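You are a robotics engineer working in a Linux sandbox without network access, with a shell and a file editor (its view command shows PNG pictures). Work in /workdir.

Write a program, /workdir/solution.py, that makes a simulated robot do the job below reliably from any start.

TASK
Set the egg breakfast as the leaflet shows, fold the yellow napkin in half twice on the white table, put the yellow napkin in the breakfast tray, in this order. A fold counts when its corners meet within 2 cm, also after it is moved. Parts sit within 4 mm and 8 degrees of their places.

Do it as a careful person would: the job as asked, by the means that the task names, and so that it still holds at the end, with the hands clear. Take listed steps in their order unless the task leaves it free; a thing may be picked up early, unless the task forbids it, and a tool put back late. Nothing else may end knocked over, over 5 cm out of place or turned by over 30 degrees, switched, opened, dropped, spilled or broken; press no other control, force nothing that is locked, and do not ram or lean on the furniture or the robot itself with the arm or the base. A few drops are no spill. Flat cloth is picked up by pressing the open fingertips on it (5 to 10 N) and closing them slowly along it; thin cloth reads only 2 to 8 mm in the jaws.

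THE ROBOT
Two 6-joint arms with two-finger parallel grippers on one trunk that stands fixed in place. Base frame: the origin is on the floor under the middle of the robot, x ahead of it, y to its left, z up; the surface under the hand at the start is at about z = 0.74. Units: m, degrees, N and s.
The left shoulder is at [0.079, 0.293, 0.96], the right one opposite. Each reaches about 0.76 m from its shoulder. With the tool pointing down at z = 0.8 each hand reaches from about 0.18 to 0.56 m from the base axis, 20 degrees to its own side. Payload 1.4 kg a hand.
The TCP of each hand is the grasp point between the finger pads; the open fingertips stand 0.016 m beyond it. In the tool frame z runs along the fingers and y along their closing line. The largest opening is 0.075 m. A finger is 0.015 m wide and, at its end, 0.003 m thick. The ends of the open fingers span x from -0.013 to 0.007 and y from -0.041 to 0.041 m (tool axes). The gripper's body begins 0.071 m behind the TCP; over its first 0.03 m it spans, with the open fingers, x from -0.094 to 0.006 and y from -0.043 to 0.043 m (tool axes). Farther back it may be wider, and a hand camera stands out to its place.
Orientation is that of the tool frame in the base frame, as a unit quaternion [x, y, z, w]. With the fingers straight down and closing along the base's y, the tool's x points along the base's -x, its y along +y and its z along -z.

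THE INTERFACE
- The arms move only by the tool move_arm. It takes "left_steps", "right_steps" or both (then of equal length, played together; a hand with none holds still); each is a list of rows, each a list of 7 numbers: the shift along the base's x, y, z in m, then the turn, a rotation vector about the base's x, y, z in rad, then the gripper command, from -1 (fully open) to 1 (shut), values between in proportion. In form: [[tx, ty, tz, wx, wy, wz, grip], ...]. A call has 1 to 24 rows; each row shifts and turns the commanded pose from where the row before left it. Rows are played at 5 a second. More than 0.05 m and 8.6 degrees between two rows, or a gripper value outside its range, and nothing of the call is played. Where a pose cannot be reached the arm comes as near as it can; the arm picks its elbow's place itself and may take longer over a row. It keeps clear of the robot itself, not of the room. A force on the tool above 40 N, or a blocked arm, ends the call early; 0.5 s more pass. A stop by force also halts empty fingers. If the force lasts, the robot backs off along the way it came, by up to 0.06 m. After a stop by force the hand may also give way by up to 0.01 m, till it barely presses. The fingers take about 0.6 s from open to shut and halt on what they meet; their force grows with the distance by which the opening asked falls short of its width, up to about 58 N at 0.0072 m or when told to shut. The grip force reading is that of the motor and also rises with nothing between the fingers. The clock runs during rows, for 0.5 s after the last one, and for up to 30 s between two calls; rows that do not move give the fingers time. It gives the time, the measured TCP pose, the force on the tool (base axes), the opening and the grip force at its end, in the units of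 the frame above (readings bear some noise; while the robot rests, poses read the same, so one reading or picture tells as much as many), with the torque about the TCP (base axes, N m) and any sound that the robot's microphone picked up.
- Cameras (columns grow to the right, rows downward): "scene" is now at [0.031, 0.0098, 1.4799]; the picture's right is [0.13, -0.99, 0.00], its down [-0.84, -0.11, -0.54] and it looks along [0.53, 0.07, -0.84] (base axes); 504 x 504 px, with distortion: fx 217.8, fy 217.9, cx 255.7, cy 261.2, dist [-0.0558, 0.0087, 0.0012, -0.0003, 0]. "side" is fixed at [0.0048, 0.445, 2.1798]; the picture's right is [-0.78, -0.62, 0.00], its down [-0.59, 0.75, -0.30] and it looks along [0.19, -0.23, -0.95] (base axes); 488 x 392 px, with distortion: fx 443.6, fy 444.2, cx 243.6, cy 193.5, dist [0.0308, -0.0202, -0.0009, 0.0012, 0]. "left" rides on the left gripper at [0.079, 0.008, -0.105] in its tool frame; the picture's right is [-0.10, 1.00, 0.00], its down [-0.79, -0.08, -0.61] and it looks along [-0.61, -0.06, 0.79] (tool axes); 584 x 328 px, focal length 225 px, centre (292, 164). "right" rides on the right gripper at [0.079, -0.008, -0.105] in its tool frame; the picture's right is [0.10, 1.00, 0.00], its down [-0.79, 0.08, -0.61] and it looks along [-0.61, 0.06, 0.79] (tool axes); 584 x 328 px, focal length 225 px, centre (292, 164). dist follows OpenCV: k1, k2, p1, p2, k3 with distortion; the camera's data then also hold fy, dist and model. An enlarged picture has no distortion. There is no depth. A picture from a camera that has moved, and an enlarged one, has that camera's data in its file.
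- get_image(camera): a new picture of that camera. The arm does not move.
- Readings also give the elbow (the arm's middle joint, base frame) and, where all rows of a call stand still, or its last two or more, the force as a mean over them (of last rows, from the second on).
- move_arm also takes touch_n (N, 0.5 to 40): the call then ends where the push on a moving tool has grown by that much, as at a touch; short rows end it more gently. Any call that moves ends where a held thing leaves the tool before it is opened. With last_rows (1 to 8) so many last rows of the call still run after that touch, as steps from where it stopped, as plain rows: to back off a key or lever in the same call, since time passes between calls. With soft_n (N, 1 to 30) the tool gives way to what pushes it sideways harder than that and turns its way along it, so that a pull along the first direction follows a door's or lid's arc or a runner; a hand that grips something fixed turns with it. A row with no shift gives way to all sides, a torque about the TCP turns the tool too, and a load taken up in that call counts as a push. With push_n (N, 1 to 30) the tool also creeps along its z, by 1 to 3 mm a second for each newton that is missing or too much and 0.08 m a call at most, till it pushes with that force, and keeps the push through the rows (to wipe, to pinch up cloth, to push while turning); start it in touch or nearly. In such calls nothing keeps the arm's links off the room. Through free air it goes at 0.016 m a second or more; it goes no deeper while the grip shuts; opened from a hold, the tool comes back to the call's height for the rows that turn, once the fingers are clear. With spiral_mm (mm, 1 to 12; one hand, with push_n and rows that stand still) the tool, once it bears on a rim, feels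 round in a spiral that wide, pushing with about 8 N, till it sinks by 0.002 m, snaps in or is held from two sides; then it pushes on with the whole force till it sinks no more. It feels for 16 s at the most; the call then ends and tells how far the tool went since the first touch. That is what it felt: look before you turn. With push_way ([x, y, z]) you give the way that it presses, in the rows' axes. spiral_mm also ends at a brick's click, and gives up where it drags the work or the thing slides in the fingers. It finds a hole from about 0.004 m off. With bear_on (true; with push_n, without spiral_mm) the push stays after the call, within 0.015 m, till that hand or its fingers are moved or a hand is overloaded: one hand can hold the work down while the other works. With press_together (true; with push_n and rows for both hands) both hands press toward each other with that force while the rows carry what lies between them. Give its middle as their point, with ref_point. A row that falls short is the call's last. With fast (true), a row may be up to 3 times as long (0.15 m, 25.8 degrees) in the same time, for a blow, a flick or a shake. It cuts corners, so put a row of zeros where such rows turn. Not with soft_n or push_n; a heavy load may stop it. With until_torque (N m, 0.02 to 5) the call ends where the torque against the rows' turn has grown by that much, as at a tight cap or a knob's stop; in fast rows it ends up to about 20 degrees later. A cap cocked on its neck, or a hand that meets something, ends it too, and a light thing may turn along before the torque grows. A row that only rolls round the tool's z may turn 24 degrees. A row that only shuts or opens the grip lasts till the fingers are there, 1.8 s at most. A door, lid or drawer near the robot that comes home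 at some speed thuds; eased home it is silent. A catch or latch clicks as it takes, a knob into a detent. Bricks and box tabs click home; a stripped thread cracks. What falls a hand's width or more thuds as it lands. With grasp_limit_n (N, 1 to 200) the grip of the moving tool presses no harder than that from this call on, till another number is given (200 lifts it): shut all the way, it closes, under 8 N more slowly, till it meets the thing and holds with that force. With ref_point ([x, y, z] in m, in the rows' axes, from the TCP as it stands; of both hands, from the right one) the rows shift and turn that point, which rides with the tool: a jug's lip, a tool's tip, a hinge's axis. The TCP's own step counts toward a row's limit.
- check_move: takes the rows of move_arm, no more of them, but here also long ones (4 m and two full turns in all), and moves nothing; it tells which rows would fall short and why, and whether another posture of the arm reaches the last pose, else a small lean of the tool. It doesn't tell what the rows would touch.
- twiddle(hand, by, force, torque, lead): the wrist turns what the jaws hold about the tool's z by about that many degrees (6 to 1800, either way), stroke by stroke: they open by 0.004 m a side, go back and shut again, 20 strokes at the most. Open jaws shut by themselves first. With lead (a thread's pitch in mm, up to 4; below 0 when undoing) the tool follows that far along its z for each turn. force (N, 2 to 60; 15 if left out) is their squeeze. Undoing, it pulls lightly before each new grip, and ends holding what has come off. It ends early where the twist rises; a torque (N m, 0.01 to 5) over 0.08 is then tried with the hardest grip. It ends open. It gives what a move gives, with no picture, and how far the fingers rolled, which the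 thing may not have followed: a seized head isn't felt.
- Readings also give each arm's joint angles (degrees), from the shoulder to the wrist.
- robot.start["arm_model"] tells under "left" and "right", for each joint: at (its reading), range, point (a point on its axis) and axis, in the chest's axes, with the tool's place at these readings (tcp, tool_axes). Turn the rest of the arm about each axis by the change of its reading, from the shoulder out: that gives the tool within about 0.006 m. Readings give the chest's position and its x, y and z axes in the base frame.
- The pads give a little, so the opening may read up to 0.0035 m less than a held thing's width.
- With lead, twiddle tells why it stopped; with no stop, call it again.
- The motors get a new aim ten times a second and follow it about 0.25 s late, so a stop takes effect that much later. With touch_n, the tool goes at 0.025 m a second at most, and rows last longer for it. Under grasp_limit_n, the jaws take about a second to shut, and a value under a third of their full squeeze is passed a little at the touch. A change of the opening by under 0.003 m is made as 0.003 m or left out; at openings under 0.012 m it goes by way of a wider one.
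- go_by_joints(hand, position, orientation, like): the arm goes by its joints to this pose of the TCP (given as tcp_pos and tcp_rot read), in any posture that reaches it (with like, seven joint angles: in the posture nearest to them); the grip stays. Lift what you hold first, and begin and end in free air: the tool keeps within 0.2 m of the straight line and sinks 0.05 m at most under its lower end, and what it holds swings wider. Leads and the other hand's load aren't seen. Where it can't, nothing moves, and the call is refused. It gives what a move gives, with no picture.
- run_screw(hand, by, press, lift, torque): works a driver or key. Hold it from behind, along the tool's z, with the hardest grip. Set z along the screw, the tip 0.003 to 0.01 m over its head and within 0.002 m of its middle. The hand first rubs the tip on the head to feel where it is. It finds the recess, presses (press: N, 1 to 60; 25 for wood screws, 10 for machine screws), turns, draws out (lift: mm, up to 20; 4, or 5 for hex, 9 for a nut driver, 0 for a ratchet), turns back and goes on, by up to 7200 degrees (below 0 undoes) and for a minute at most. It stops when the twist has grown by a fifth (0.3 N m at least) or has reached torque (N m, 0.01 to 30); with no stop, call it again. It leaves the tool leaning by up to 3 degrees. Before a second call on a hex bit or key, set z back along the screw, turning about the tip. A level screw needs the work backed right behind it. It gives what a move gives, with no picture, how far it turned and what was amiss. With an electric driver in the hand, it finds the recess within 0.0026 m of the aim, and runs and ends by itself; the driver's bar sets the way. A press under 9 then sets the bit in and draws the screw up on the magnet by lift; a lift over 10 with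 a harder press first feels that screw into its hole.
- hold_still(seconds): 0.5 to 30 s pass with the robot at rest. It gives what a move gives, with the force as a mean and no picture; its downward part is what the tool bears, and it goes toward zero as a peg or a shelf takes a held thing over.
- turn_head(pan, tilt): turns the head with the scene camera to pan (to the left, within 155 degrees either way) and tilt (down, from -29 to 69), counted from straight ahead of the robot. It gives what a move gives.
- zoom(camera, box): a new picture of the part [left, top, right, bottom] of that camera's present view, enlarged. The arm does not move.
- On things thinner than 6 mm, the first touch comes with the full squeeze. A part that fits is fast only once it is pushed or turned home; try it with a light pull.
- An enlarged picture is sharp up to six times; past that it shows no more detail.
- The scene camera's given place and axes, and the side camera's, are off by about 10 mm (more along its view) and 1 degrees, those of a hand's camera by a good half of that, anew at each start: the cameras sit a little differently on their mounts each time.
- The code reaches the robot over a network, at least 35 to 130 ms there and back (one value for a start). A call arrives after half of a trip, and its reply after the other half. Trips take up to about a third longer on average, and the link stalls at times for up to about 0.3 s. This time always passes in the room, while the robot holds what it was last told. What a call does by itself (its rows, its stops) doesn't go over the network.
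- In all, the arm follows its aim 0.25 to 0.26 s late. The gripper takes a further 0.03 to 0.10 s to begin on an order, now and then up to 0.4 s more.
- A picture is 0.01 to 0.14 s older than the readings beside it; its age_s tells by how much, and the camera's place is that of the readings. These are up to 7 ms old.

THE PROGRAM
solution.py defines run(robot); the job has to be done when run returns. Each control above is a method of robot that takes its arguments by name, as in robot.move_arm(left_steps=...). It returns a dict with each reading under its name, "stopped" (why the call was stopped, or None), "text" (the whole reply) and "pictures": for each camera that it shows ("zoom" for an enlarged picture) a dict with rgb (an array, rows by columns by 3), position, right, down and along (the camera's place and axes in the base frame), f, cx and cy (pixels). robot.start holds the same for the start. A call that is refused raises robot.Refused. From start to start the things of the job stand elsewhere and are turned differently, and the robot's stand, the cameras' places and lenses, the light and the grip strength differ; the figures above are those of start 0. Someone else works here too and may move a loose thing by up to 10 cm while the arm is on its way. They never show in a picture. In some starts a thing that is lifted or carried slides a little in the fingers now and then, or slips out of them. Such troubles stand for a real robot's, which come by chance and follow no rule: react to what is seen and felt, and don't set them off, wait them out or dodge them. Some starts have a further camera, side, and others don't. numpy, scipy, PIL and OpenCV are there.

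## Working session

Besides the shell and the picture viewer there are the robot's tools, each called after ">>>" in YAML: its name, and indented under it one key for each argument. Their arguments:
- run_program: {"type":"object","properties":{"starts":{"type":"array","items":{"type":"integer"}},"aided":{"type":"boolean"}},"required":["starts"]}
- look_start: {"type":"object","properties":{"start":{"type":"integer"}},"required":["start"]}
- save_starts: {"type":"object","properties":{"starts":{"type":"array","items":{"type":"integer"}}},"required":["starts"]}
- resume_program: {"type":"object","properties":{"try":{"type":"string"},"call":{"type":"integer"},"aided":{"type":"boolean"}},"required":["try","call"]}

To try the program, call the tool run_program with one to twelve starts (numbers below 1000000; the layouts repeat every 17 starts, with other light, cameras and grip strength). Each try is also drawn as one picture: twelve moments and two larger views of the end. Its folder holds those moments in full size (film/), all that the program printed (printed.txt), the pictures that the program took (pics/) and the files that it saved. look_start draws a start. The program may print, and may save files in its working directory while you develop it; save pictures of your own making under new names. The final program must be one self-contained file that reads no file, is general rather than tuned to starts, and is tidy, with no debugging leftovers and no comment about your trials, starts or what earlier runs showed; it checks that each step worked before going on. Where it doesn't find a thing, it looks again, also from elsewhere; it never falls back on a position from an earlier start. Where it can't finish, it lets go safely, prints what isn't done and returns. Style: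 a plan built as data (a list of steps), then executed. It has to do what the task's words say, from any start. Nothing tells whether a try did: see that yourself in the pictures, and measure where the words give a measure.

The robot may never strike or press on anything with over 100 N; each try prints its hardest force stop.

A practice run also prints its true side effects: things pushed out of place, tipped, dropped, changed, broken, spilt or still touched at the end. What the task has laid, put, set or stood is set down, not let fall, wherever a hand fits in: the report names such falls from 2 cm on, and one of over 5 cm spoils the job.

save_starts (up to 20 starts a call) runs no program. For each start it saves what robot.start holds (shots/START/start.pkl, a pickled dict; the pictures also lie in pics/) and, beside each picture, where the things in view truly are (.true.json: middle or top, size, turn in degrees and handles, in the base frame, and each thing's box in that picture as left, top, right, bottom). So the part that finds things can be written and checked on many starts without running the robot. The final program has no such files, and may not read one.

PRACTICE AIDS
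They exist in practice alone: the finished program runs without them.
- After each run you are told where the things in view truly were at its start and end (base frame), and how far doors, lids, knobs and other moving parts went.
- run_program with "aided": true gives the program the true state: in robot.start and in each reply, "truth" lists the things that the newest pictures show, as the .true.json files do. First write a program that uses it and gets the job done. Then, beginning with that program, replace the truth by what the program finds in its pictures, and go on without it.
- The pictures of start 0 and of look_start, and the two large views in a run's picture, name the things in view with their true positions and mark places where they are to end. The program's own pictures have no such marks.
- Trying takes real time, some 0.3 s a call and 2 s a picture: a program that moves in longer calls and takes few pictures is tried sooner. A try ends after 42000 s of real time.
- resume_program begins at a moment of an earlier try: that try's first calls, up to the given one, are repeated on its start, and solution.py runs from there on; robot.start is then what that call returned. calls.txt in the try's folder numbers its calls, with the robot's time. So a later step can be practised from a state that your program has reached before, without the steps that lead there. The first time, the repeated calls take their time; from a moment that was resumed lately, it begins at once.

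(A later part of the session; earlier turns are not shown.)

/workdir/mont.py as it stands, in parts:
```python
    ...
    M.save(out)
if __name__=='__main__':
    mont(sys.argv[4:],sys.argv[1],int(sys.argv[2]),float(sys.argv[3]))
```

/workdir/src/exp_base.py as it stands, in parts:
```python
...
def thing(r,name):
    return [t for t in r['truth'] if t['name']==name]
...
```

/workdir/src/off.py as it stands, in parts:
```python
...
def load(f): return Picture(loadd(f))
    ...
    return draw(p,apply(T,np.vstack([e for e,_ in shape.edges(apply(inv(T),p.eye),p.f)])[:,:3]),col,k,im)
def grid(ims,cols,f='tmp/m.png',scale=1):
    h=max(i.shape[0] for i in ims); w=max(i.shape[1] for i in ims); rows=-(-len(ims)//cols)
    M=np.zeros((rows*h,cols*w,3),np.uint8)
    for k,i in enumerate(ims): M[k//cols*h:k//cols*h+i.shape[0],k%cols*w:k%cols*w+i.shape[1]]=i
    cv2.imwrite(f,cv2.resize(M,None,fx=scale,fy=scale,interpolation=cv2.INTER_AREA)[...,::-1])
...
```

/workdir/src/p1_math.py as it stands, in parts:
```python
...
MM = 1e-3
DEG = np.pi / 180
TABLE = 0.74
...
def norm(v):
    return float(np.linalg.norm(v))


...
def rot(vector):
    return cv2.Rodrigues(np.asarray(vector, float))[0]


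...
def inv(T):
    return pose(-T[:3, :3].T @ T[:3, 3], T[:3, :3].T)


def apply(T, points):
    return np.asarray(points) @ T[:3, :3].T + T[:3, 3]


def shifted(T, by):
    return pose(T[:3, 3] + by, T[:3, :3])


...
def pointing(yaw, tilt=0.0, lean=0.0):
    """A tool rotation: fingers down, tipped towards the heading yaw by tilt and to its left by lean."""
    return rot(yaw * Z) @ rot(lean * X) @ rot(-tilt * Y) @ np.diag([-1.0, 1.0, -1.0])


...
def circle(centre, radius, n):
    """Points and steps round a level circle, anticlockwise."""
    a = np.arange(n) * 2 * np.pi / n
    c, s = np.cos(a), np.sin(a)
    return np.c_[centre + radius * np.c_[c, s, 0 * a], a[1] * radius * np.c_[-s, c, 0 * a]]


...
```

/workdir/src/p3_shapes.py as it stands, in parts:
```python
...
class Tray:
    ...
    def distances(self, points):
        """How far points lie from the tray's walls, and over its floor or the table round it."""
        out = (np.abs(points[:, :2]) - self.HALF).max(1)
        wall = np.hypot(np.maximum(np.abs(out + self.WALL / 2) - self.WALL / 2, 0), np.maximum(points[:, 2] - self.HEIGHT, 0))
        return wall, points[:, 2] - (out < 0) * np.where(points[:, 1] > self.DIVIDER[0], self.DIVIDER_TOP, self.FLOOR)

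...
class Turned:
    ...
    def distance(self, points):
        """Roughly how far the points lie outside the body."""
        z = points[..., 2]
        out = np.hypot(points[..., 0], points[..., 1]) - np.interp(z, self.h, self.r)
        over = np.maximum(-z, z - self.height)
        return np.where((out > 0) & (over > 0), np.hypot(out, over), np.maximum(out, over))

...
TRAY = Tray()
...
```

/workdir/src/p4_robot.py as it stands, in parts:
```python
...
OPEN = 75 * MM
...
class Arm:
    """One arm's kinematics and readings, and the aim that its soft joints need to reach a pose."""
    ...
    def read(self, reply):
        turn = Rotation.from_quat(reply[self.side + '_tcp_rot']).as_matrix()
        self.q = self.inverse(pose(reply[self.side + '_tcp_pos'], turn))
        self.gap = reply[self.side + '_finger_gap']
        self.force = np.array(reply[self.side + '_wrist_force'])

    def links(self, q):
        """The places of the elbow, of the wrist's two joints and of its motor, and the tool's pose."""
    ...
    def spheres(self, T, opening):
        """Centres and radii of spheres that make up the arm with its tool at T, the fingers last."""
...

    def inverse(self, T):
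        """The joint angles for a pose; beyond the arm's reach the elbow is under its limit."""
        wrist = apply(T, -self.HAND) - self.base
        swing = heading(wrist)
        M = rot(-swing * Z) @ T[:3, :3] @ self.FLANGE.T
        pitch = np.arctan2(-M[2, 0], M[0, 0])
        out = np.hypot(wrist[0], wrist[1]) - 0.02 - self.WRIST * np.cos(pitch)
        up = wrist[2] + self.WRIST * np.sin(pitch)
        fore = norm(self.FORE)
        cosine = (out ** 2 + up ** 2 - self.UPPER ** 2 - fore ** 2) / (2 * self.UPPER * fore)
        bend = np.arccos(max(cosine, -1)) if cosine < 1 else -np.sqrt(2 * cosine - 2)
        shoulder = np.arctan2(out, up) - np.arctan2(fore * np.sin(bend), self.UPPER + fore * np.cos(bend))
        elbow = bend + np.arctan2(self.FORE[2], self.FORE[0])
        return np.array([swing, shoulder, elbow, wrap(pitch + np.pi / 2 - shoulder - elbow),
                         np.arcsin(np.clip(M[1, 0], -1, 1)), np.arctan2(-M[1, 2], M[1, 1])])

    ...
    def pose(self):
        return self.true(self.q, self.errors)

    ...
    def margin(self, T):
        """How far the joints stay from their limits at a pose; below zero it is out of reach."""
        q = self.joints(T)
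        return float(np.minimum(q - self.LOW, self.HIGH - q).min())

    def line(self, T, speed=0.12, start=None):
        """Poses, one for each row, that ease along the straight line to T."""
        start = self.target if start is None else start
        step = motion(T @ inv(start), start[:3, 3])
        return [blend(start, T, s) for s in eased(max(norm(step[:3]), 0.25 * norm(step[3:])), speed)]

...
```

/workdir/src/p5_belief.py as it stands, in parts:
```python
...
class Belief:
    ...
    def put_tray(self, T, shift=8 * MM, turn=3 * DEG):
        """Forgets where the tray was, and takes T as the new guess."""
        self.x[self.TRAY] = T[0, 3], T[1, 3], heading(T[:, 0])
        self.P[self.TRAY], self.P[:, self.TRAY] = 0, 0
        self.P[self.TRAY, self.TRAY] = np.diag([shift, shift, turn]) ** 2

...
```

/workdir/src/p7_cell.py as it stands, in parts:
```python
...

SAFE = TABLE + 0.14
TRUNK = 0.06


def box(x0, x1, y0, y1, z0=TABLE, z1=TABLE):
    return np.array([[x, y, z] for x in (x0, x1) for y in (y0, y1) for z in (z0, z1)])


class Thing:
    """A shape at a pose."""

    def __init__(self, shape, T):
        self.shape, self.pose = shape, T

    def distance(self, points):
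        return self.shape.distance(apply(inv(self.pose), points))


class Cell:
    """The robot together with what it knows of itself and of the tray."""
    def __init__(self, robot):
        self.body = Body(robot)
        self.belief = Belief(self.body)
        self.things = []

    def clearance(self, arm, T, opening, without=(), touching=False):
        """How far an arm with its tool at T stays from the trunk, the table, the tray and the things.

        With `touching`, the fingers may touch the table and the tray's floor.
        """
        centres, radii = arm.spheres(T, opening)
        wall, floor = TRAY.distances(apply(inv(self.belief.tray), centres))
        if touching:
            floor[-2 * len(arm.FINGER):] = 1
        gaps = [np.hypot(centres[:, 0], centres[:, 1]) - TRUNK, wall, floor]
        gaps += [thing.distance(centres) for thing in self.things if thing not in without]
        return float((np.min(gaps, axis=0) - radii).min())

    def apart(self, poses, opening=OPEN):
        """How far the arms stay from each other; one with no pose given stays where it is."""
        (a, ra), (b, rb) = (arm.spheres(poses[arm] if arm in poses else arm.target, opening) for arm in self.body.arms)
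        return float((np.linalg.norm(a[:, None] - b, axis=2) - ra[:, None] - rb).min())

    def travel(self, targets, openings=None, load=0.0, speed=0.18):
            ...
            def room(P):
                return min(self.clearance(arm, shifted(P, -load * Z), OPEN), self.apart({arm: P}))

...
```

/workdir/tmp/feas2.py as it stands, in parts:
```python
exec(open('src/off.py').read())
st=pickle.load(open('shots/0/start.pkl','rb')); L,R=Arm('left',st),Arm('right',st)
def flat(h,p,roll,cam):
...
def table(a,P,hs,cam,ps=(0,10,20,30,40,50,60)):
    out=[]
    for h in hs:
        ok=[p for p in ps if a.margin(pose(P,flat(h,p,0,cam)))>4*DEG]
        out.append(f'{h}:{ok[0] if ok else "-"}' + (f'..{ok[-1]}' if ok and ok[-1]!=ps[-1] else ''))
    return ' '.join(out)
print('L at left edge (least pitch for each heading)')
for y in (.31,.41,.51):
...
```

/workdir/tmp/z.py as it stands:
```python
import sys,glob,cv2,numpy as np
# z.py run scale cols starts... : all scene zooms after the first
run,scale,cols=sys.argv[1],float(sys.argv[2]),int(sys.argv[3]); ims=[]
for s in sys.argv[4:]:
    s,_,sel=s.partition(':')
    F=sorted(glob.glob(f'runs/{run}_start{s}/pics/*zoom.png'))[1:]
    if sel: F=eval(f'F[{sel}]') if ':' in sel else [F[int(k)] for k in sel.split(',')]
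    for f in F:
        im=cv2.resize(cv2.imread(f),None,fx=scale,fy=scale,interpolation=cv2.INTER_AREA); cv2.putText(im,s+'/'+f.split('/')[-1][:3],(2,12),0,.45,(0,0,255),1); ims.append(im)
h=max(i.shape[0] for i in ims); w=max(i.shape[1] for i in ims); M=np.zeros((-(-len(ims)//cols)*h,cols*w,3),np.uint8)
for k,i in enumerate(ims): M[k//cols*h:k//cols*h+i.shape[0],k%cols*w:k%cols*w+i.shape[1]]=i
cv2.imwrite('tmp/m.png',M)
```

```bash
cd /workdir && cat > tmp/guard.py <<'E'
exec(open('src/off.py').read())
import re,collections
st=pickle.load(open('shots/0/start.pkl','rb')); A={s:Arm(s,st) for s in('left','right')}
D=[]
for s in range(3):
    P=pickle.load(open(f'runs/015_start{s}/probe.pkl','rb'))
    print(collections.Counter(re.sub(r'[\d.]+','#',t)[:150] for *_,t in P).most_common(6))
    for side,S,T,t in P:
        if 'row 1' in t: continue
        m=re.search(r"row 2: the arm would meet the robot's body; short by ([\d.]+) m and ([\d.]+)",t)
        if m: D.append((side,T,1,float(m[1]),float(m[2])))
        elif 'short' not in t or 'no row' in t: D.append((side,T,0,0,0))
pickle.dump(D,open('tmp/guard.pkl','wb'))
print(len(D),sum(d[2] for d in D))
for d in [d for d in D if d[2]][::6]:
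    e,k,w,m,T=A[d[0]].links(A[d[0]].inverse(d[1])); print(d[0],d[3:],'tcp',(T[:3,3]*1e3).round(),'wrist',(w*1e3).round(),'kn',(k*1e3).round(),'el',(e*1e3).round())
E
python3 tmp/guard.py
```

```text
[('every row is in reach', 220), ("right hand would fall short: row # (row #: the arm would meet the robot's body; short by # m and # degrees; no clear posture reaches the last pose fro", 187), ("right hand would fall short: row #, # (row #: the arm would meet the robot's body; short by # m and # degrees; no clear posture reaches the last pose ", 80), ('right hand would fall short: row # (row #: the arm would meet the other arm; short by # m and # degrees; no clear posture reaches the last pose from h', 12), ("right hand would fall short: row # (row #: the arm would meet the robot's body; short by # m and # degrees; another posture of the arm reaches the las", 1)]
[('every row is in reach', 294), ("left hand would fall short: row # (row #: the arm would meet the robot's body; short by # m and # degrees; no clear posture reaches the last pose from", 184), ("left hand would fall short: row #, # (row #: the arm would meet the robot's body; short by # m and # degrees; no clear posture reaches the last pose f", 16), ("left hand would fall short: row # (row #: the arm would meet the robot's body; short by # m and # degrees; another posture of the arm reaches the last", 6)]
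[('every row is in reach', 336), ("left hand would fall short: row # (row #: the arm would meet the robot's body; short by # m and # degrees; no clear posture reaches the last pose from", 160), ("left hand would fall short: row #, # (row #: the arm would meet the robot's body; short by # m and # degrees; no clear posture reaches the last pose f", 4)]
1387 537
right (0.074, 0.0) tcp [162. -29. 738.] wrist [141.   3. 906.] kn [139.  -5. 979.] el [ 101. -147. 1184.]
right (0.026, 0.0) tcp [217. 115. 857.] wrist [ 121.  108. 1000.] kn [ 118.   88. 1072.] el [  84. -137. 1181.]
right (0.118, 0.0) tcp [168. 192. 767.] wrist [ 93. 100. 892.] kn [ 89.  50. 946.] el [  77.  -98. 1150.]
right (0.095, 0.0) tcp [121. -40. 847.] wrist [  80.  -22. 1013.] kn [  79.  -25. 1087.] el [  64. -238. 1221.]
right (0.161, 0.0) tcp [137.  97. 846.] wrist [ 19.  -6. 918.] kn [ 28. -73. 949.] el [  39. -150. 1189.]
right (0.036, 0.0) tcp [147.  16. 981.] wrist [  -5.   30. 1059.] kn [  -5.   29. 1133.] el [  42. -206. 1213.]
right (0.145, 0.0) tcp [137. -62. 836.] wrist [ 38. -42. 975.] kn [  39.  -49. 1049.] el [  54. -234. 1220.]
right (0.157, 0.0) tcp [106. 212. 801.] wrist [ 48. 200. 962.] kn [  48.  176. 1032.] el [  54.  -64. 1111.]
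right (0.017, 0.0) tcp [196.  44. 866.] wrist [ 188. -104.  955.] kn [ 152. -159.  990.] el [  96. -245. 1220.]
right (0.079, 0.0) tcp [  72.  131. 1105.] wrist [ -51.   60. 1202.] kn [ -40.   25. 1267.] el [  32. -210. 1213.]
right (0.095, 0.0) tcp [ 74. 178. 911.] wrist [ -41.  186. 1039.] kn [ -40.  179. 1112.] el [  12.  -67. 1110.]
right (0.157, 0.0) tcp [196. 110. 776.] wrist [ 82.  13. 861.] kn [ 77. -55. 890.] el [  75.  -88. 1140.]
right (0.057, 0.0) tcp [187.  48. 829.] wrist [137.  70. 992.] kn [ 136.   67. 1066.] el [  91. -150. 1188.]
right (0.086, 0.0) tcp [110. -34. 890.] wrist [ -17.  -66. 1001.] kn [ -10.  -87. 1072.] el [  53. -278. 1224.]
right (0.105, 0.0) tcp [110. -80. 886.] wrist [-31. -70. 984.] kn [ -36.  -56. 1056.] el [  34. -235. 1219.]
right (0.148, 0.0) tcp [149. 299. 813.] wrist [ 30. 199. 886.] kn [ 34. 132. 916.] el [  45.  -51. 1090.]
right (0.073, 0.0) tcp [  68.   46. 1063.] wrist [ -60.  -62. 1104.] kn [ -32. -117. 1145.] el [  77. -333. 1218.]
right (0.15, 0.0) tcp [ 96. -42. 880.] wrist [-43. -58. 980.] kn [ -43.  -58. 1054.] el [  32. -234. 1219.]
right (0.073, 0.0) tcp [ 61. -56. 994.] wrist [ -69. -114. 1092.] kn [ -61. -125. 1165.] el [  79. -327. 1218.]
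right (0.036, 0.0) tcp [ 80.   5. 957.] wrist [ -19. -102. 1048.] kn [   3. -158. 1091.] el [  86. -365. 1208.]
right (0.082, 0.0) tcp [ 72. 143. 900.] wrist [-59.  84. 994.] kn [ -46.   41. 1052.] el [  17. -160. 1192.]
right (0.049, 0.0) tcp [  75.   97. 1100.] wrist [ -32.  -11. 1182.] kn [ -15.  -63. 1231.] el [  61. -304. 1223.]
right (0.071, 0.0) tcp [195. -15. 751.] wrist [106. -36. 897.] kn [ 99. -73. 961.] el [  84. -164. 1196.]
right (0.076, 0.0) tcp [212.  17. 835.] wrist [115.  38. 976.] kn [ 113.   23. 1048.] el [  80. -175. 1202.]
right (0.023, 0.0) tcp [125. 131. 991.] wrist [ -19.   98. 1080.] kn [ -15.   76. 1151.] el [  34. -167. 1197.]
right (0.046, 0.0) tcp [159. 240. 873.] wrist [128. 126. 997.] kn [ 120.   73. 1049.] el [  86. -139. 1182.]
right (0.085, 0.0) tcp [ 187. -125.  763.] wrist [140. -92. 925.] kn [138. -99. 999.] el [  91. -220. 1215.]
right (0.08, 0.0) tcp [201. 246. 768.] wrist [150. 164. 911.] kn [142. 121. 971.] el [ 104.  -76. 1123.]
right (0.157, 0.0) tcp [135. 123. 850.] wrist [ 18.   8. 904.] kn [ 28. -60. 931.] el [  37. -127. 1174.]
right (0.125, 0.0) tcp [203. 242. 779.] wrist [ 72. 174. 867.] kn [ 70. 122. 919.] el [  66.  -55. 1099.]
right (0.132, 0.0) tcp [ 66. 193. 886.] wrist [ 65.  44. 971.] kn [ 64. -25. 998.] el [  62. -174. 1202.]
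right (0.036, 0.0) tcp [ 98.  41. 980.] wrist [  -3.   25. 1119.] kn [   0.   11. 1191.] el [  48. -235. 1220.]
left (0.159, 0.0) tcp [147. 501. 843.] wrist [  8. 538. 938.] kn [   2.  564. 1007.] el [  35.  413. 1206.]
left (0.087, 0.0) tcp [143. 340. 821.] wrist [119. 410. 977.] kn [ 121.  413. 1051.] el [  28.  240. 1209.]
left (0.158, 0.0) tcp [149. 399. 799.] wrist [ 41. 468. 915.] kn [ 38. 495. 983.] el [  50.  392. 1214.]
left (0.015, 0.0) tcp [249. 430. 796.] wrist [169. 453. 947.] kn [ 158.  438. 1019.] el [  73.  319. 1224.]
left (0.105, 0.0) tcp [152. 502. 774.] wrist [ 22. 572. 862.] kn [ 17. 603. 929.] el [  33.  494. 1157.]
left (0.115, 0.0) tcp [206. 360. 824.] wrist [109. 486. 890.] kn [121. 534. 945.] el [ 101.  455. 1184.]
left (0.1, 0.0) tcp [121. 418. 851.] wrist [  63.  456. 1008.] kn [  63.  457. 1082.] el [  59.  240. 1211.]
left (0.036, 0.0) tcp [186. 420. 859.] wrist [ 112.  460. 1009.] kn [ 109.  451. 1083.] el [  42.  245. 1212.]
left (0.073, 0.0) tcp [162. 524. 770.] wrist [ 11. 517. 852.] kn [ 13. 508. 925.] el [  21.  470. 1174.]
left (0.029, 0.0) tcp [123. 452. 778.] wrist [ 60. 593. 854.] kn [ 60. 654. 897.] el [  60.  532. 1117.]
left (0.053, 0.0) tcp [244. 514. 875.] wrist [107. 525. 979.] kn [  99.  485. 1040.] el [  63.  316. 1224.]
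left (0.055, 0.0) tcp [188. 354. 843.] wrist [128. 466. 959.] kn [ 140.  494. 1027.] el [  79.  346. 1222.]
left (0.161, 0.0) tcp [218. 344. 787.] wrist [ 87. 452. 817.] kn [ 96. 500. 873.] el [ 100.  523. 1124.]
left (0.077, 0.0) tcp [295. 461. 789.] wrist [137. 503. 844.] kn [124. 467. 907.] el [ 129.  481. 1159.]
left (0.019, 0.0) tcp [265. 375. 771.] wrist [241. 540. 812.] kn [276. 587. 857.] el [ 212.  502. 1085.]
left (0.026, 0.0) tcp [220. 337. 831.] wrist [162. 466. 930.] kn [176. 489. 999.] el [ 107.  377. 1214.]
left (0.013, 0.0) tcp [204. 306. 788.] wrist [223. 352. 953.] kn [ 218.  350. 1027.] el [  68.  302. 1224.]
left (0.099, 0.0) tcp [191. 312. 770.] wrist [183. 450. 872.] kn [205. 478. 937.] el [ 164.  428. 1181.]
left (0.057, 0.0) tcp [162. 399. 805.] wrist [101. 540. 883.] kn [110. 593. 934.] el [  92.  487. 1163.]
left (0.018, 0.0) tcp [266. 347. 735.] wrist [223. 455. 863.] kn [224. 455. 937.] el [ 179.  413. 1181.]
left (0.074, 0.0) tcp [173. 407. 827.] wrist [ 99. 497. 954.] kn [ 103.  513. 1026.] el [  71.  357. 1221.]
left (0.05, 0.0) tcp [151. 410. 809.] wrist [134. 485. 963.] kn [ 138.  495. 1036.] el [  75.  338. 1223.]
left (0.037, 0.0) tcp [206. 356. 848.] wrist [141. 450. 976.] kn [ 146.  459. 1050.] el [  59.  298. 1223.]
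left (0.03, 0.0) tcp [269. 350. 776.] wrist [247. 514. 826.] kn [283. 556. 874.] el [ 218.  481. 1106.]
left (0.073, 0.0) tcp [151. 432. 829.] wrist [ 75. 502. 967.] kn [  77.  521. 1038.] el [  64.  349. 1222.]
left (0.011, 0.0) tcp [242. 389. 833.] wrist [129. 513. 868.] kn [143. 556. 926.] el [ 117.  478. 1165.]
left (0.024, 0.0) tcp [233. 415. 757.] wrist [128. 519. 846.] kn [134. 538. 918.] el [ 116.  481. 1162.]
left (0.083, 0.0) tcp [167. 362. 890.] wrist [ 128.  420. 1047.] kn [ 127.  418. 1121.] el [   8.  208. 1192.]
left (0.063, 0.0) tcp [165. 462. 835.] wrist [ 39. 527. 933.] kn [  37.  552. 1003.] el [  50.  408. 1209.]
left (0.009, 0.0) tcp [264. 368. 726.] wrist [247. 513. 817.] kn [269. 539. 882.] el [ 212.  474. 1119.]
left (0.033, 0.0) tcp [212. 336. 846.] wrist [162. 438. 976.] kn [ 165.  441. 1050.] el [  56.  294. 1222.]
left (0.023, 0.0) tcp [295.  -6. 794.] wrist [196.  83. 903.] kn [167. 130. 953.] el [ 133.  185. 1197.]
left (0.085, 0.0) tcp [227.  53. 820.] wrist [157. 115. 965.] kn [ 138.  151. 1027.] el [  65.  290. 1224.]
left (0.152, 0.0) tcp [209. -54. 743.] wrist [ 89.  20. 842.] kn [ 84.  65. 900.] el [  81.   98. 1150.]
left (0.068, 0.0) tcp [152. -76. 804.] wrist [164.  -6. 961.] kn [ 157.   13. 1032.] el [  98.  187. 1205.]
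left (0.041, 0.0) tcp [281.  -4. 825.] wrist [213. 132. 905.] kn [168. 182. 936.] el [ 164.  187. 1188.]
left (0.011, 0.0) tcp [175. 235. 936.] wrist [ 148.  263. 1104.] kn [ 138.  267. 1177.] el [ -93.  365. 1147.]
left (0.041, 0.0) tcp [149. 144. 855.] wrist [ 179.  174. 1022.] kn [ 174.  179. 1096.] el [  20.  342. 1212.]
left (0.045, 0.0) tcp [227. 244. 901.] wrist [179. 380. 994.] kn [ 174.  377. 1068.] el [  -0.  259. 1207.]
left (0.005, 0.0) tcp [198. 147. 862.] wrist [ 197.  238. 1008.] kn [ 162.  254. 1071.] el [ -42.  346. 1188.]
left (0.038, 0.0) tcp [170. 114. 835.] wrist [ 164.  163. 1000.] kn [ 151.  180. 1071.] el [  25.  346. 1212.]
left (0.074, 0.0) tcp [156. 227. 905.] wrist [ 176.  281. 1067.] kn [ 162.  284. 1140.] el [ -86.  323. 1163.]
left (0.05, 0.0) tcp [124.  25. 841.] wrist [ 161.   36. 1008.] kn [ 159.   41. 1082.] el [  84.  238. 1220.]
left (0.031, 0.0) tcp [208. 157. 819.] wrist [184. 218. 978.] kn [ 170.  228. 1050.] el [   7.  335. 1210.]
left (0.009, 0.0) tcp [206.  -5. 819.] wrist [201. 105. 952.] kn [ 175.  140. 1011.] el [  94.  253. 1221.]
left (0.07, 0.0) tcp [247.   8. 782.] wrist [199.  98. 921.] kn [172. 138. 977.] el [ 118.  216. 1211.]
left (0.03, 0.0) tcp [185. 118. 766.] wrist [213. 158. 931.] kn [ 210.  161. 1005.] el [ 112.  252. 1219.]
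left (0.028, 0.0) tcp [165.  94. 791.] wrist [187. 126. 959.] kn [ 179.  138. 1032.] el [  82.  270. 1223.]
left (0.06, 0.0) tcp [143. 117. 841.] wrist [ 160.  150. 1009.] kn [ 156.  155. 1083.] el [  38.  334. 1217.]
left (0.103, 0.0) tcp [211. 231. 757.] wrist [144. 384. 796.] kn [162. 403. 865.] el [ 234.  474. 1097.]
left (0.006, 0.0) tcp [181. -10. 781.] wrist [215.  14. 948.] kn [ 211.   21. 1022.] el [ 125.  180. 1197.]
left (0.101, 0.0) tcp [210. -92. 808.] wrist [178.  55. 892.] kn [149. 115. 923.] el [ 136.  142. 1174.]
left (0.025, 0.0) tcp [157. 205. 897.] wrist [  99.  237. 1056.] kn [  88.  256. 1127.] el [ -45.  469. 1107.]
left (0.108, 0.0) tcp [134. 227. 940.] wrist [ 125.  342. 1068.] kn [ 132.  347. 1142.] el [ -79.  209. 1147.]
left (0.032, 0.0) tcp [141.  18. 876.] wrist [ 158.   80. 1035.] kn [ 146.  107. 1103.] el [  55.  310. 1222.]
left (0.143, 0.0) tcp [154.   4. 747.] wrist [152.  90. 897.] kn [136. 126. 959.] el [ 110.  186. 1202.]
left (0.057, 0.0) tcp [225. 237. 741.] wrist [246. 273. 908.] kn [236. 275. 981.] el [ 144.  288. 1216.]
left (0.069, 0.0) tcp [134.   4. 829.] wrist [122.  92. 976.] kn [ 111.  130. 1038.] el [  62.  294. 1224.]
```

```bash
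cd /workdir && cat > tmp/guard2.py <<'E'
exec(open('src/off.py').read())
from scipy.optimize import minimize
st=pickle.load(open('shots/0/start.pkl','rb')); A={s:Arm(s,st) for s in('left','right')}
D=pickle.load(open('tmp/guard.pkl','rb'))
S=[];y=[]
for side,T,hit,d,_ in D:
    a=A[side]; S.append(a.spheres(T,.0375)[0]); y.append(1 if hit else -1)
    if hit and d<.15:
        for k,l in ((-.006,1),(.008,-1)):
            if d+k>0: S.append(a.spheres(shifted(T,(d+k)*X),.0375)[0]); y.append(l)
S=np.array(S)*1000; y=np.array(y); r0=a.spheres(T,.0375)[1]*1000; print(S.shape)
G=np.r_[[0,0,0,1,1,1,2],[3,3,4,5,6,7,8],9,10,11,12,13,13,[14]*9,[15]*28]
def dist(th):
    xm,ym,z0,z1,mx,mr,cr=th[:7]
    d=np.stack([S[...,0]-xm,np.abs(S[...,1])-ym,np.abs(S[...,2]-(z0+z1)/2)-(z1-z0)/2],-1)
    deck=np.linalg.norm(np.maximum(d,0),axis=-1)+np.minimum(d.max(-1),0); deck[:,:4]=999
    rad=np.hypot(S[...,0]-mx,S[...,1]); mast=rad-np.where(S[...,2]>z0,mr,cr)
    return np.stack([deck,mast],-1)-(r0+th[7:][G])[:,None]
th0=np.r_[160,420,935,960,-20,25,60,np.zeros(16)]; sd=np.r_[10,10,20,10,20,20,30,np.ones(16)*12]
def loss(th):
    m=dist(th).reshape(len(S),-1).min(1)
    return np.log1p(np.logaddexp(0,y*m/3)).sum()+.5*(((th-th0)/sd)**2).sum()
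r=minimize(loss,th0,method='L-BFGS-B',options=dict(eps=.3,maxiter=60)); th=r.x; print(r.fun,th[:7],th[7:])
d=dist(th); m=d.reshape(len(S),-1).min(1); w=d.reshape(len(S),-1).argmin(1)
print('hit but model clear by',np.sort(m[y>0])[::-1][:25].round()); print('free but model in by',np.sort(m[y<0])[:25].round())
import collections; print(collections.Counter((G[k//2],k%2) for k in w[(y>0)&(m>-12)]))
for i in np.argsort(-m*(y>0))[:8]: print(m[i].round(),G[w[i]//2],w[i]%2,S[i,[7,13,14,15,17]].round().astype(int).tolist())
E
time python3 tmp/guard2.py
```

```text
(2397, 57, 3)
1081.7460518396647 [199.89 513.27 944.41 905.28 -51.5   29.    55.16] [-0.11  4.76 -0.11 -2.1   0.78  1.82  2.39 -8.8  13.86  2.86 -1.11  0.05 -7.32 -7.34  4.1   8.22]
hit but model clear by [68. 68. 63. 63. 62. 59. 58. 57. 57. 54. 53. 53. 52. 52. 51. 50. 50. 50. 48. 47. 47. 47. 47. 45. 45.]
free but model in by [-37. -37. -36. -33. -32. -32. -31. -30. -30. -29. -29. -28. -28. -28. -27. -27. -27. -26. -25. -25. -25. -25. -24. -24. -24.]
Counter({(14, 0): 177, (9, 0): 120, (8, 0): 120, (15, 0): 93, (11, 0): 84, (8, 1): 27, (6, 0): 26, (10, 0): 17, (14, 1): 11, (7, 0): 9, (5, 0): 9, (10, 1): 8, (6, 1): 3, (3, 1): 3, (9, 1): 3, (5, 1): 3, (4, 1): 3, (15, 1): 2, (4, 0): 1, (12, 1): 1})
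68.0 14 0 [[83, 594, 1079], [88, 652, 899], [83, 593, 854], [86, 632, 802], [14, 474, 828]]
68.0 14 0 [[60, 596, 1077], [60, 654, 897], [60, 593, 854], [60, 630, 801], [-9, 474, 828]]
63.0 5 0 [[283, 532, 1020], [311, 561, 835], [269, 518, 792], [295, 545, 739], [173, 416, 796]]
63.0 6 0 [[273, 516, 1061], [308, 551, 878], [271, 514, 826], [303, 547, 780], [175, 411, 832]]
62.0 6 0 [[26, 586, 1071], [22, 620, 885], [27, 578, 824], [21, 631, 787], [45, 440, 803]]
59.0 5 0 [[258, 546, 1041], [290, 585, 858], [254, 540, 812], [280, 572, 761], [174, 432, 852]]
58.0 8 0 [[236, 280, 1163], [287, 274, 981], [297, 273, 908], [361, 266, 917], [177, 238, 845]]
57.0 9 0 [[228, 226, 1165], [284, 202, 986], [297, 195, 913], [356, 170, 927], [178, 156, 851]]
real	1m25.773s
user	1m11.250s
sys	0m18.582s
```

```bash
cd /workdir && cat > tmp/guard3.py <<'E'
exec(open('src/off.py').read())
st=pickle.load(open('shots/0/start.pkl','rb')); A={s:Arm(s,st) for s in('left','right')}
D=pickle.load(open('tmp/guard.pkl','rb'))
S=np.array([A[s].spheres(T,.0375)[0] for s,T,hit,*_ in D if not hit])*1000
r=A['left'].spheres(D[0][1],.0375)[1]*1000
im=np.full((620,1500,3),255,np.uint8)
cols={13:(255,0,0),14:(0,160,0),15:(0,0,255),17:(255,0,255),16:(0,0,0),11:(255,150,0),29:(0,200,200)}
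for k,c in cols.items():
    for p in S[:,k]:
        if abs(p[1])<400: cv2.circle(im,(int(p[0]+100),int(1300-p[2])),2,c,-1)
        if 850<p[2]<1000: cv2.circle(im,(int(600+p[0]),int(620-abs(p[1]))),2,c,-1)
        if p[2]<850: cv2.circle(im,(int(1100+p[0]),int(620-abs(p[1]))),2,c,-1)
for x0 in (100,600,1100):
    for x in (0,100,200,300): cv2.line(im,(x0+x,0),(x0+x,620),(200,200,200))
for v in range(0,620,100): cv2.line(im,(0,v),(500,v),(200,200,200)); cv2.putText(im,str(1300-v),(0,v+12),0,.4,(0,0,0)); cv2.line(im,(550,620-v),(1500,620-v),(200,200,200)); cv2.putText(im,str(v),(550,620-v-2),0,.4,(0,0,0))
cv2.imwrite('tmp/m.png',im[...,::-1])
E
python3 tmp/guard3.py
```

```text
(no output)
```

View /workdir/tmp/m.png

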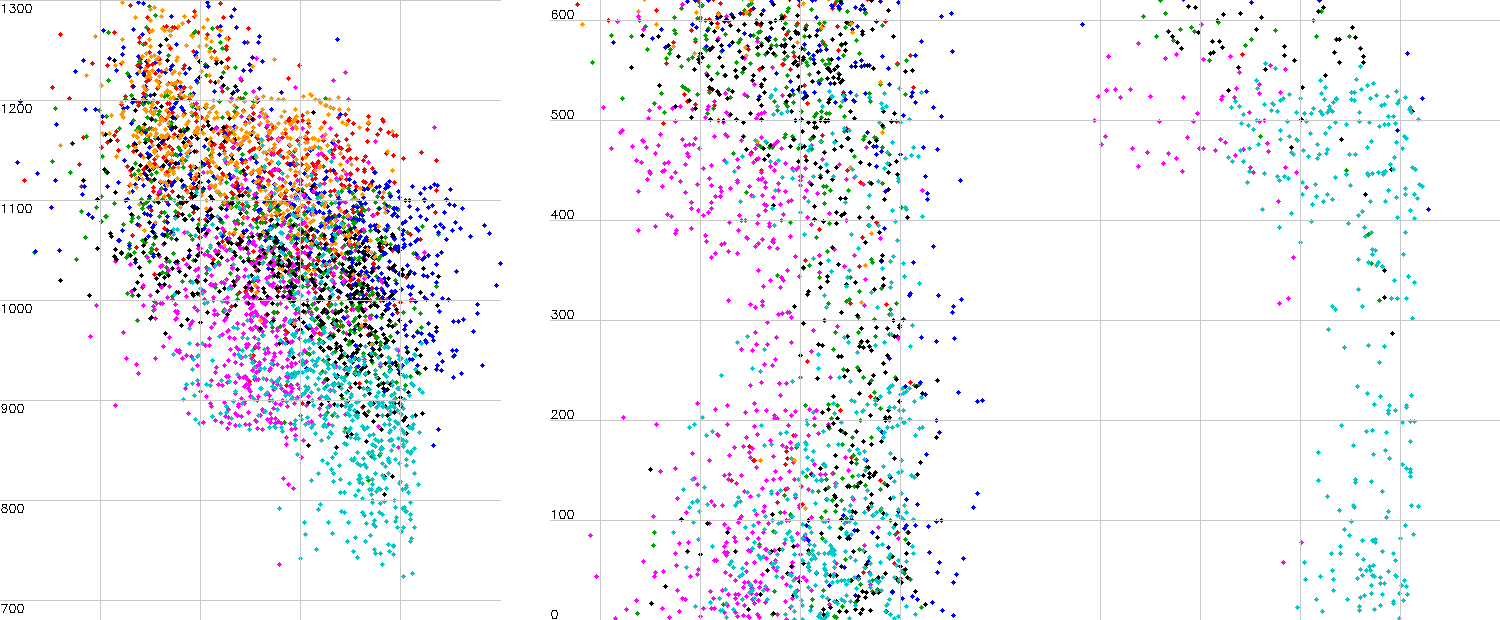

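```bash
cd /workdir && sed -i 's/th0=np.r_\[160,420,935,960,-20,25,60,np.zeros(16)\]; sd=np.r_\[10,10,20,10,20,20,30/th0=np.r_[155,430,800,840,-30,25,60,np.zeros(16)]; sd=np.r_[10,10,60,10,20,20,30/; s/S=np.array(S)\*1000;/S=(np.array(S)*1000).astype(np.float32);/' tmp/guard2.py && time python3 tmp/guard2.py
```

```text
(2397, 57, 3)
463.1978550797412 [161.86 427.05 794.27 851.8  -36.58  19.08  59.99] [-0.04 -0.04 -0.05 -3.6  -2.61 -5.1  -4.48  0.6   9.23 -4.09 -6.15 -0.36  4.77  0.56 -7.79 20.95]
hit but model clear by [79. 79. 73. 70. 69. 65. 60. 57. 54. 51. 51. 50. 50. 48. 46. 45. 44. 44. 44. 43. 43. 42. 42. 41. 41.]
free but model in by [-26. -23. -21. -19. -18. -18. -18. -17. -15. -13. -12. -12. -11. -10. -10. -10.  -9.  -9.  -9.  -9.  -8.  -8.  -8.  -8.  -7.]
Counter({(15, 0): 285, (12, 0): 193, (8, 1): 24, (8, 0): 12, (15, 1): 10, (10, 1): 8, (11, 0): 8, (14, 0): 6, (9, 0): 5, (3, 1): 4, (9, 1): 4, (4, 1): 4, (6, 1): 3, (7, 1): 3, (5, 1): 2})
79.0 12 0 [[-42, 258, 1156], [123, 326, 1093], [173, 346, 1043], [214, 363, 1091], [126, 251, 952]]
79.0 15 0 [[4, 299, 1196], [175, 302, 1113], [215, 303, 1052], [270, 304, 1088], [129, 254, 953]]
73.0 15 0 [[47, 297, 1221], [214, 339, 1141], [227, 342, 1068], [289, 358, 1080], [120, 275, 1008]]
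70.0 15 0 [[35, 296, 1201], [189, 320, 1093], [223, 325, 1028], [280, 333, 1058], [128, 257, 950]]
69.0 15 0 [[-11, 298, 1188], [163, 302, 1113], [203, 303, 1052], [258, 305, 1087], [117, 254, 953]]
65.0 15 0 [[25, 298, 1225], [208, 307, 1175], [224, 308, 1103], [287, 311, 1116], [110, 304, 1019]]
60.0 15 0 [[14, 298, 1220], [198, 307, 1175], [214, 308, 1103], [277, 311, 1116], [100, 304, 1019]]
57.0 12 0 [[85, 313, 1205], [199, 371, 1065], [218, 380, 994], [273, 409, 1012], [133, 288, 930]]
real	0m33.773s
user	0m27.923s
sys	0m7.490s
```

```bash
cd /workdir && python3 - <<'E'
s=open('tmp/guard2.py').read()
s=s.replace(".0375",".075").replace("xm,ym,z0,z1,mx,mr,cr=th[:7]","xm,ym,z0,z1,mx,mr,cr=th[:7]; cr,pr=60,th[6]")
s=s.replace("return np.stack([deck,mast],-1)","pil=np.sqrt((S[...,0]-60)**2+(np.abs(S[...,1])-300)**2+np.maximum(S[...,2]-970,0)**2)-pr; pil[:,:9]=999\n    return np.stack([deck,mast,pil],-1)")
s=s.replace("k//2","k//3").replace("k%2","k%3").replace("w[i]//2","w[i]//3").replace("w[i]%2","w[i]%3").replace("155,430,800,840,-30,25,60","160,425,794,850,-36,20,60")
open('tmp/guard2.py','w').write(s)
E
time python3 tmp/guard2.py
```

```text
(2397, 57, 3)
291.5065911886184 [159.39 426.8  788.16 847.73 -38.38  18.19  53.74] [-0.07 -0.07 -0.07 -4.33 -0.86 -4.76 -1.8   3.04 11.43 -0.31 -4.48  1.24  7.67  0.23 -3.16 11.83]
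hit but model clear by [16. 16. 14. 12. 12. 11. 10. 10.  9.  9.  9.  9.  9.  8.  8.  7.  7.  6.  5.  5.  5.  5.  4.  4.  4.]
free but model in by [-32. -23. -17. -15. -15. -14. -12. -12. -11. -11. -10.  -8.  -7.  -7.  -7.  -7.  -6.  -6.  -6.  -6.  -5.  -5.  -4.  -4.  -4.]
Counter({(15, 0): 237, (12, 0): 193, (12, 2): 41, (8, 1): 22, (15, 2): 20, (14, 0): 14, (8, 0): 11, (10, 1): 9, (15, 1): 9, (9, 0): 6, (11, 0): 4, (9, 1): 4, (4, 1): 4, (6, 1): 3, (7, 1): 3, (14, 1): 1, (13, 0): 1, (14, 2): 1})
16.0 8 0 [[140, 511, 1090], [124, 467, 907], [137, 503, 844], [157, 555, 878], [211, 390, 881]]
16.0 14 1 [[16, -230, 1246], [-78, -82, 1174], [-67, -100, 1103], [-100, -48, 1084], [33, -199, 1099]]
14.0 15 2 [[-84, 339, 1146], [98, 290, 1151], [136, 280, 1088], [189, 265, 1122], [101, 175, 1002]]
12.0 15 0 [[96, 354, 1207], [161, 453, 1059], [163, 455, 985], [199, 509, 988], [86, 392, 886]]
12.0 12 0 [[112, 451, 1182], [138, 527, 1010], [136, 519, 937], [157, 580, 929], [102, 393, 884]]
11.0 15 0 [[96, 354, 1207], [160, 453, 1059], [162, 455, 985], [197, 510, 988], [85, 392, 886]]
10.0 15 0 [[82, 525, 1136], [86, 571, 953], [84, 542, 885], [89, 602, 859], [98, 402, 885]]
10.0 12 0 [[103, 406, 1200], [142, 501, 1041], [142, 502, 967], [167, 563, 968], [88, 404, 882]]
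real	0m46.604s
user	0m39.907s
sys	0m10.068s
```

```bash
cd /workdir
python3 - <<'E'
s=open('src/p7_cell.py').read()
s=s.replace("""SAFE = TABLE + 0.14
TRUNK = 0.06
""","""SAFE = TABLE + 0.14
""")
s=s.replace('''class Thing:''','''def outside(points, low, high):
    """The signed distances of points from a box."""
    d = np.maximum(low - points, points - high)
    return np.linalg.norm(np.maximum(d, 0), axis=-1) + np.minimum(d.max(-1), 0)


class Thing:''')
old=s[s.index("    def clearance(self"):s.index("    def apart(")]
new='''    def clearance(self, arm, T, opening, without=(), touching=False):
        """How far an arm with its tool at T stays from the table, the tray and the things.

        With `touching`, the fingers may touch the table and the tray's floor.
        """
        centres, radii = arm.spheres(T, opening)
        wall, floor = TRAY.distances(apply(inv(self.belief.tray), centres))
        floor = np.minimum(floor, outside(centres, [self.near, -2, 0], [2, self.left, TABLE]))
        if touching:
            floor[-2 * len(arm.FINGER):] = 1
        gaps = [wall, floor] + [thing.distance(centres) for thing in self.things if thing not in without]
        return float((np.min(gaps, axis=0) - radii).min())

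'''
s=s.replace(old,new).replace("        self.things = []\n","        self.things = []\n        self.near, self.left = 0.0, 1.0\n")
s=s.replace("return min(self.clearance(arm, shifted(P, -load * Z), OPEN), self.apart({arm: P}))","return min(self.clearance(arm, shifted(P, -load * Z), OPEN), arm.guard(P), self.apart({arm: P}))")
open('src/p7_cell.py','w').write(s)
s=open('src/p3_shapes.py').read()
s=s.replace('''"""How far points lie from the tray's walls, and over its floor or the table round it."""''','''"""How far points lie from the tray's walls, and over its floor."""''')
s=s.replace("return wall, points[:, 2] - (out < 0) * np.where(points[:, 1] > self.DIVIDER[0], self.DIVIDER_TOP, self.FLOOR)","return wall, np.where(out < 0, points[:, 2] - np.where(points[:, 1] > self.DIVIDER[0], self.DIVIDER_TOP, self.FLOOR), 1)")
open('src/p3_shapes.py','w').write(s)
s=open('src/p4_robot.py').read()
s=s.replace('''    def inverse(self, T):''','''    def guard(self, T):
        """How far the arm stays from the room that the robot keeps free round its deck, mast and shoulder."""
        centres, radii = self.spheres(T, OPEN)
        radii[[13, 17]] += 10 * MM
        radii[-2 * len(self.FINGER):] += 12 * MM
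        centres, radii = centres[9:], radii[9:]
        deck = outside(centres, [-1, -0.427, 0.788], [0.16, 0.427, 0.848])
        mast = np.hypot(centres[:, 0] + 0.038, centres[:, 1]) - 0.02
        shoulder = np.linalg.norm(np.maximum(centres - self.base, [-1, -1, 0]), axis=1) - 0.056
        return float((np.min([deck, mast, shoulder], axis=0) - radii).min())

    def inverse(self, T):''')
open('src/p4_robot.py','w').write(s)
s=open('src/p7_cell.py').read(); a=s.index('def box('); b=s.index('class Thing:')
open('src/p1_math.py','a').write('\n\n'+s[a:b].rstrip()+'\n'); open('src/p7_cell.py','w').write(s[:a]+s[b:])
E
cat > tmp/feas3.py <<'E'
exec(open('src/off.py').read())
st=pickle.load(open('shots/0/start.pkl','rb'))
class Rb: start=st
c=Cell(Rb); L,R=c.body.arms; c.belief.put_tray(pose([2,2,0]))
def flat(h,p,roll=0,cam=-1): return pointing(h*DEG,(90-p)*DEG)@rot((cam*90+roll)*DEG*Z)
def at(P,Rm): return pose(np.array(P)-Rm@np.array([0,0,.012]),Rm)
def table(a,P,hs,cam,ps=(10,20,30,40,50,60)):
    out=[]
    for h in hs:
        ok=[p for p in ps if a.margin(T:=at(P,flat(h,p,0,cam)))>4*DEG and a.guard(T)>.008 and c.clearance(a,T,.01,touching=True)>.005]
        out.append(f'{h}:{ok[0] if ok else "-"}' + (f'..{ok[-1]}' if ok and ok[-1]!=ps[-1] else ''))
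    return ' '.join(out)
if __name__=='__main__':
  print('L at left edge')
  for y in (.31,.36,.41,.46,.51):
    c.left=y
    for x in (.24,.28,.32,.36,.42):
      print(y,x,'cam+',table(L,[x,y+.01,.74],(-90,-70,-45,-20),1),' | cam-',table(L,[x,y+.01,.74],(-90,-70,-45,-20,0),-1))
  c.left=1
  print('R from right')
  for x in (.26,.3,.34):
    for y in (-.03,.08,.19):
      print(x,y,'cam+',table(R,[x,y,.745],(30,60,90,105),1),' | cam-',table(R,[x,y,.745],(30,60,90,105),-1))
E
python3 tmp/feas3.py; python3 tmp/z.py 014 .75 4 10:0,1,2,3 13:0,1,2,3
```

```text
L at left edge
0.31 0.24 cam+ -90:- -70:- -45:- -20:-  | cam- -90:- -70:- -45:- -20:- 0:-
0.31 0.28 cam+ -90:10..20 -70:- -45:- -20:-  | cam- -90:20..20 -70:- -45:- -20:- 0:-
0.31 0.32 cam+ -90:10..10 -70:10..10 -45:- -20:-  | cam- -90:20 -70:10 -45:10 -20:60 0:-
0.31 0.36 cam+ -90:- -70:- -45:- -20:60  | cam- -90:30 -70:10 -45:10 -20:40 0:60
0.31 0.42 cam+ -90:- -70:- -45:- -20:40  | cam- -90:30 -70:10 -45:10 -20:30 0:40
0.36 0.24 cam+ -90:- -70:- -45:- -20:-  | cam- -90:20..40 -70:10..10 -45:- -20:- 0:-
0.36 0.28 cam+ -90:20..20 -70:- -45:- -20:-  | cam- -90:30 -70:- -45:- -20:- 0:-
0.36 0.32 cam+ -90:20..20 -70:10..10 -45:- -20:-  | cam- -90:30 -70:20 -45:10 -20:40 0:60
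0.36 0.36 cam+ -90:- -70:10..10 -45:- -20:-  | cam- -90:30 -70:20 -45:10 -20:40 0:50
0.36 0.42 cam+ -90:- -70:- -45:- -20:-  | cam- -90:40 -70:20 -45:10 -20:20 0:40
0.41 0.24 cam+ -90:- -70:- -45:- -20:-  | cam- -90:30 -70:20..50 -45:10..10 -20:- 0:-
0.41 0.28 cam+ -90:30..30 -70:- -45:- -20:-  | cam- -90:30 -70:20..50 -45:10..10 -20:- 0:60
0.41 0.32 cam+ -90:- -70:- -45:- -20:-  | cam- -90:40 -70:20 -45:10 -20:40 0:50
0.41 0.36 cam+ -90:- -70:- -45:- -20:-  | cam- -90:40 -70:30 -45:10 -20:20 0:40
0.41 0.42 cam+ -90:- -70:- -45:- -20:-  | cam- -90:50 -70:30 -45:10 -20:20 0:30
0.46 0.24 cam+ -90:30..50 -70:20..30 -45:10..10 -20:-  | cam- -90:40 -70:30 -45:20..50 -20:- 0:-
0.46 0.28 cam+ -90:40..40 -70:- -45:10..10 -20:-  | cam- -90:40 -70:30 -45:20..50 -20:- 0:60
0.46 0.32 cam+ -90:- -70:- -45:- -20:-  | cam- -90:50 -70:30 -45:20 -20:40 0:40
0.46 0.36 cam+ -90:- -70:- -45:- -20:-  | cam- -90:50 -70:40 -45:10 -20:20 0:40
0.46 0.42 cam+ -90:- -70:- -45:- -20:-  | cam- -90:60 -70:40 -45:10 -20:20 0:30
0.51 0.24 cam+ -90:40 -70:30..30 -45:- -20:-  | cam- -90:50 -70:40 -45:30 -20:20 0:-
0.51 0.28 cam+ -90:- -70:- -45:- -20:-  | cam- -90:50 -70:40 -45:20 -20:20 0:60
0.51 0.32 cam+ -90:- -70:- -45:- -20:-  | cam- -90:50 -70:40 -45:20 -20:20 0:30
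0.51 0.36 cam+ -90:- -70:- -45:- -20:-  | cam- -90:60 -70:50 -45:20 -20:20 0:30
0.51 0.42 cam+ -90:- -70:- -45:- -20:-  | cam- -90:- -70:50 -45:20 -20:20 0:30
R from right
0.26 -0.03 cam+ 30:- 60:- 90:- 105:30  | cam- 30:- 60:- 90:- 105:-
0.26 0.08 cam+ 30:- 60:- 90:- 105:30  | cam- 30:- 60:- 90:- 105:-
0.26 0.19 cam+ 30:- 60:- 90:- 105:30  | cam- 30:- 60:- 90:- 105:-
0.3 -0.03 cam+ 30:60 60:- 90:30 105:30  | cam- 30:60 60:60 90:- 105:-
0.3 0.08 cam+ 30:- 60:- 90:30 105:30  | cam- 30:60 60:60 90:- 105:-
0.3 0.19 cam+ 30:- 60:- 90:30 105:30  | cam- 30:60 60:60 90:30..40 105:-
0.34 -0.03 cam+ 30:40 60:30 90:30 105:30  | cam- 30:50 60:40 90:- 105:-
0.34 0.08 cam+ 30:40 60:30 90:30 105:30  | cam- 30:50 60:40 90:- 105:-
0.34 0.19 cam+ 30:- 60:30 90:30 105:30  | cam- 30:50 60:40 90:30..30 105:-Traceback (most recent call last):
  File "/workdir/tmp/z.py", line 7, in <module>
    if sel: F=eval(f'F[{sel}]') if ':' in sel else [F[int(k)] for k in sel.split(',')]
                                                    ~^^^^^^^^
IndexError: list index out of range
```

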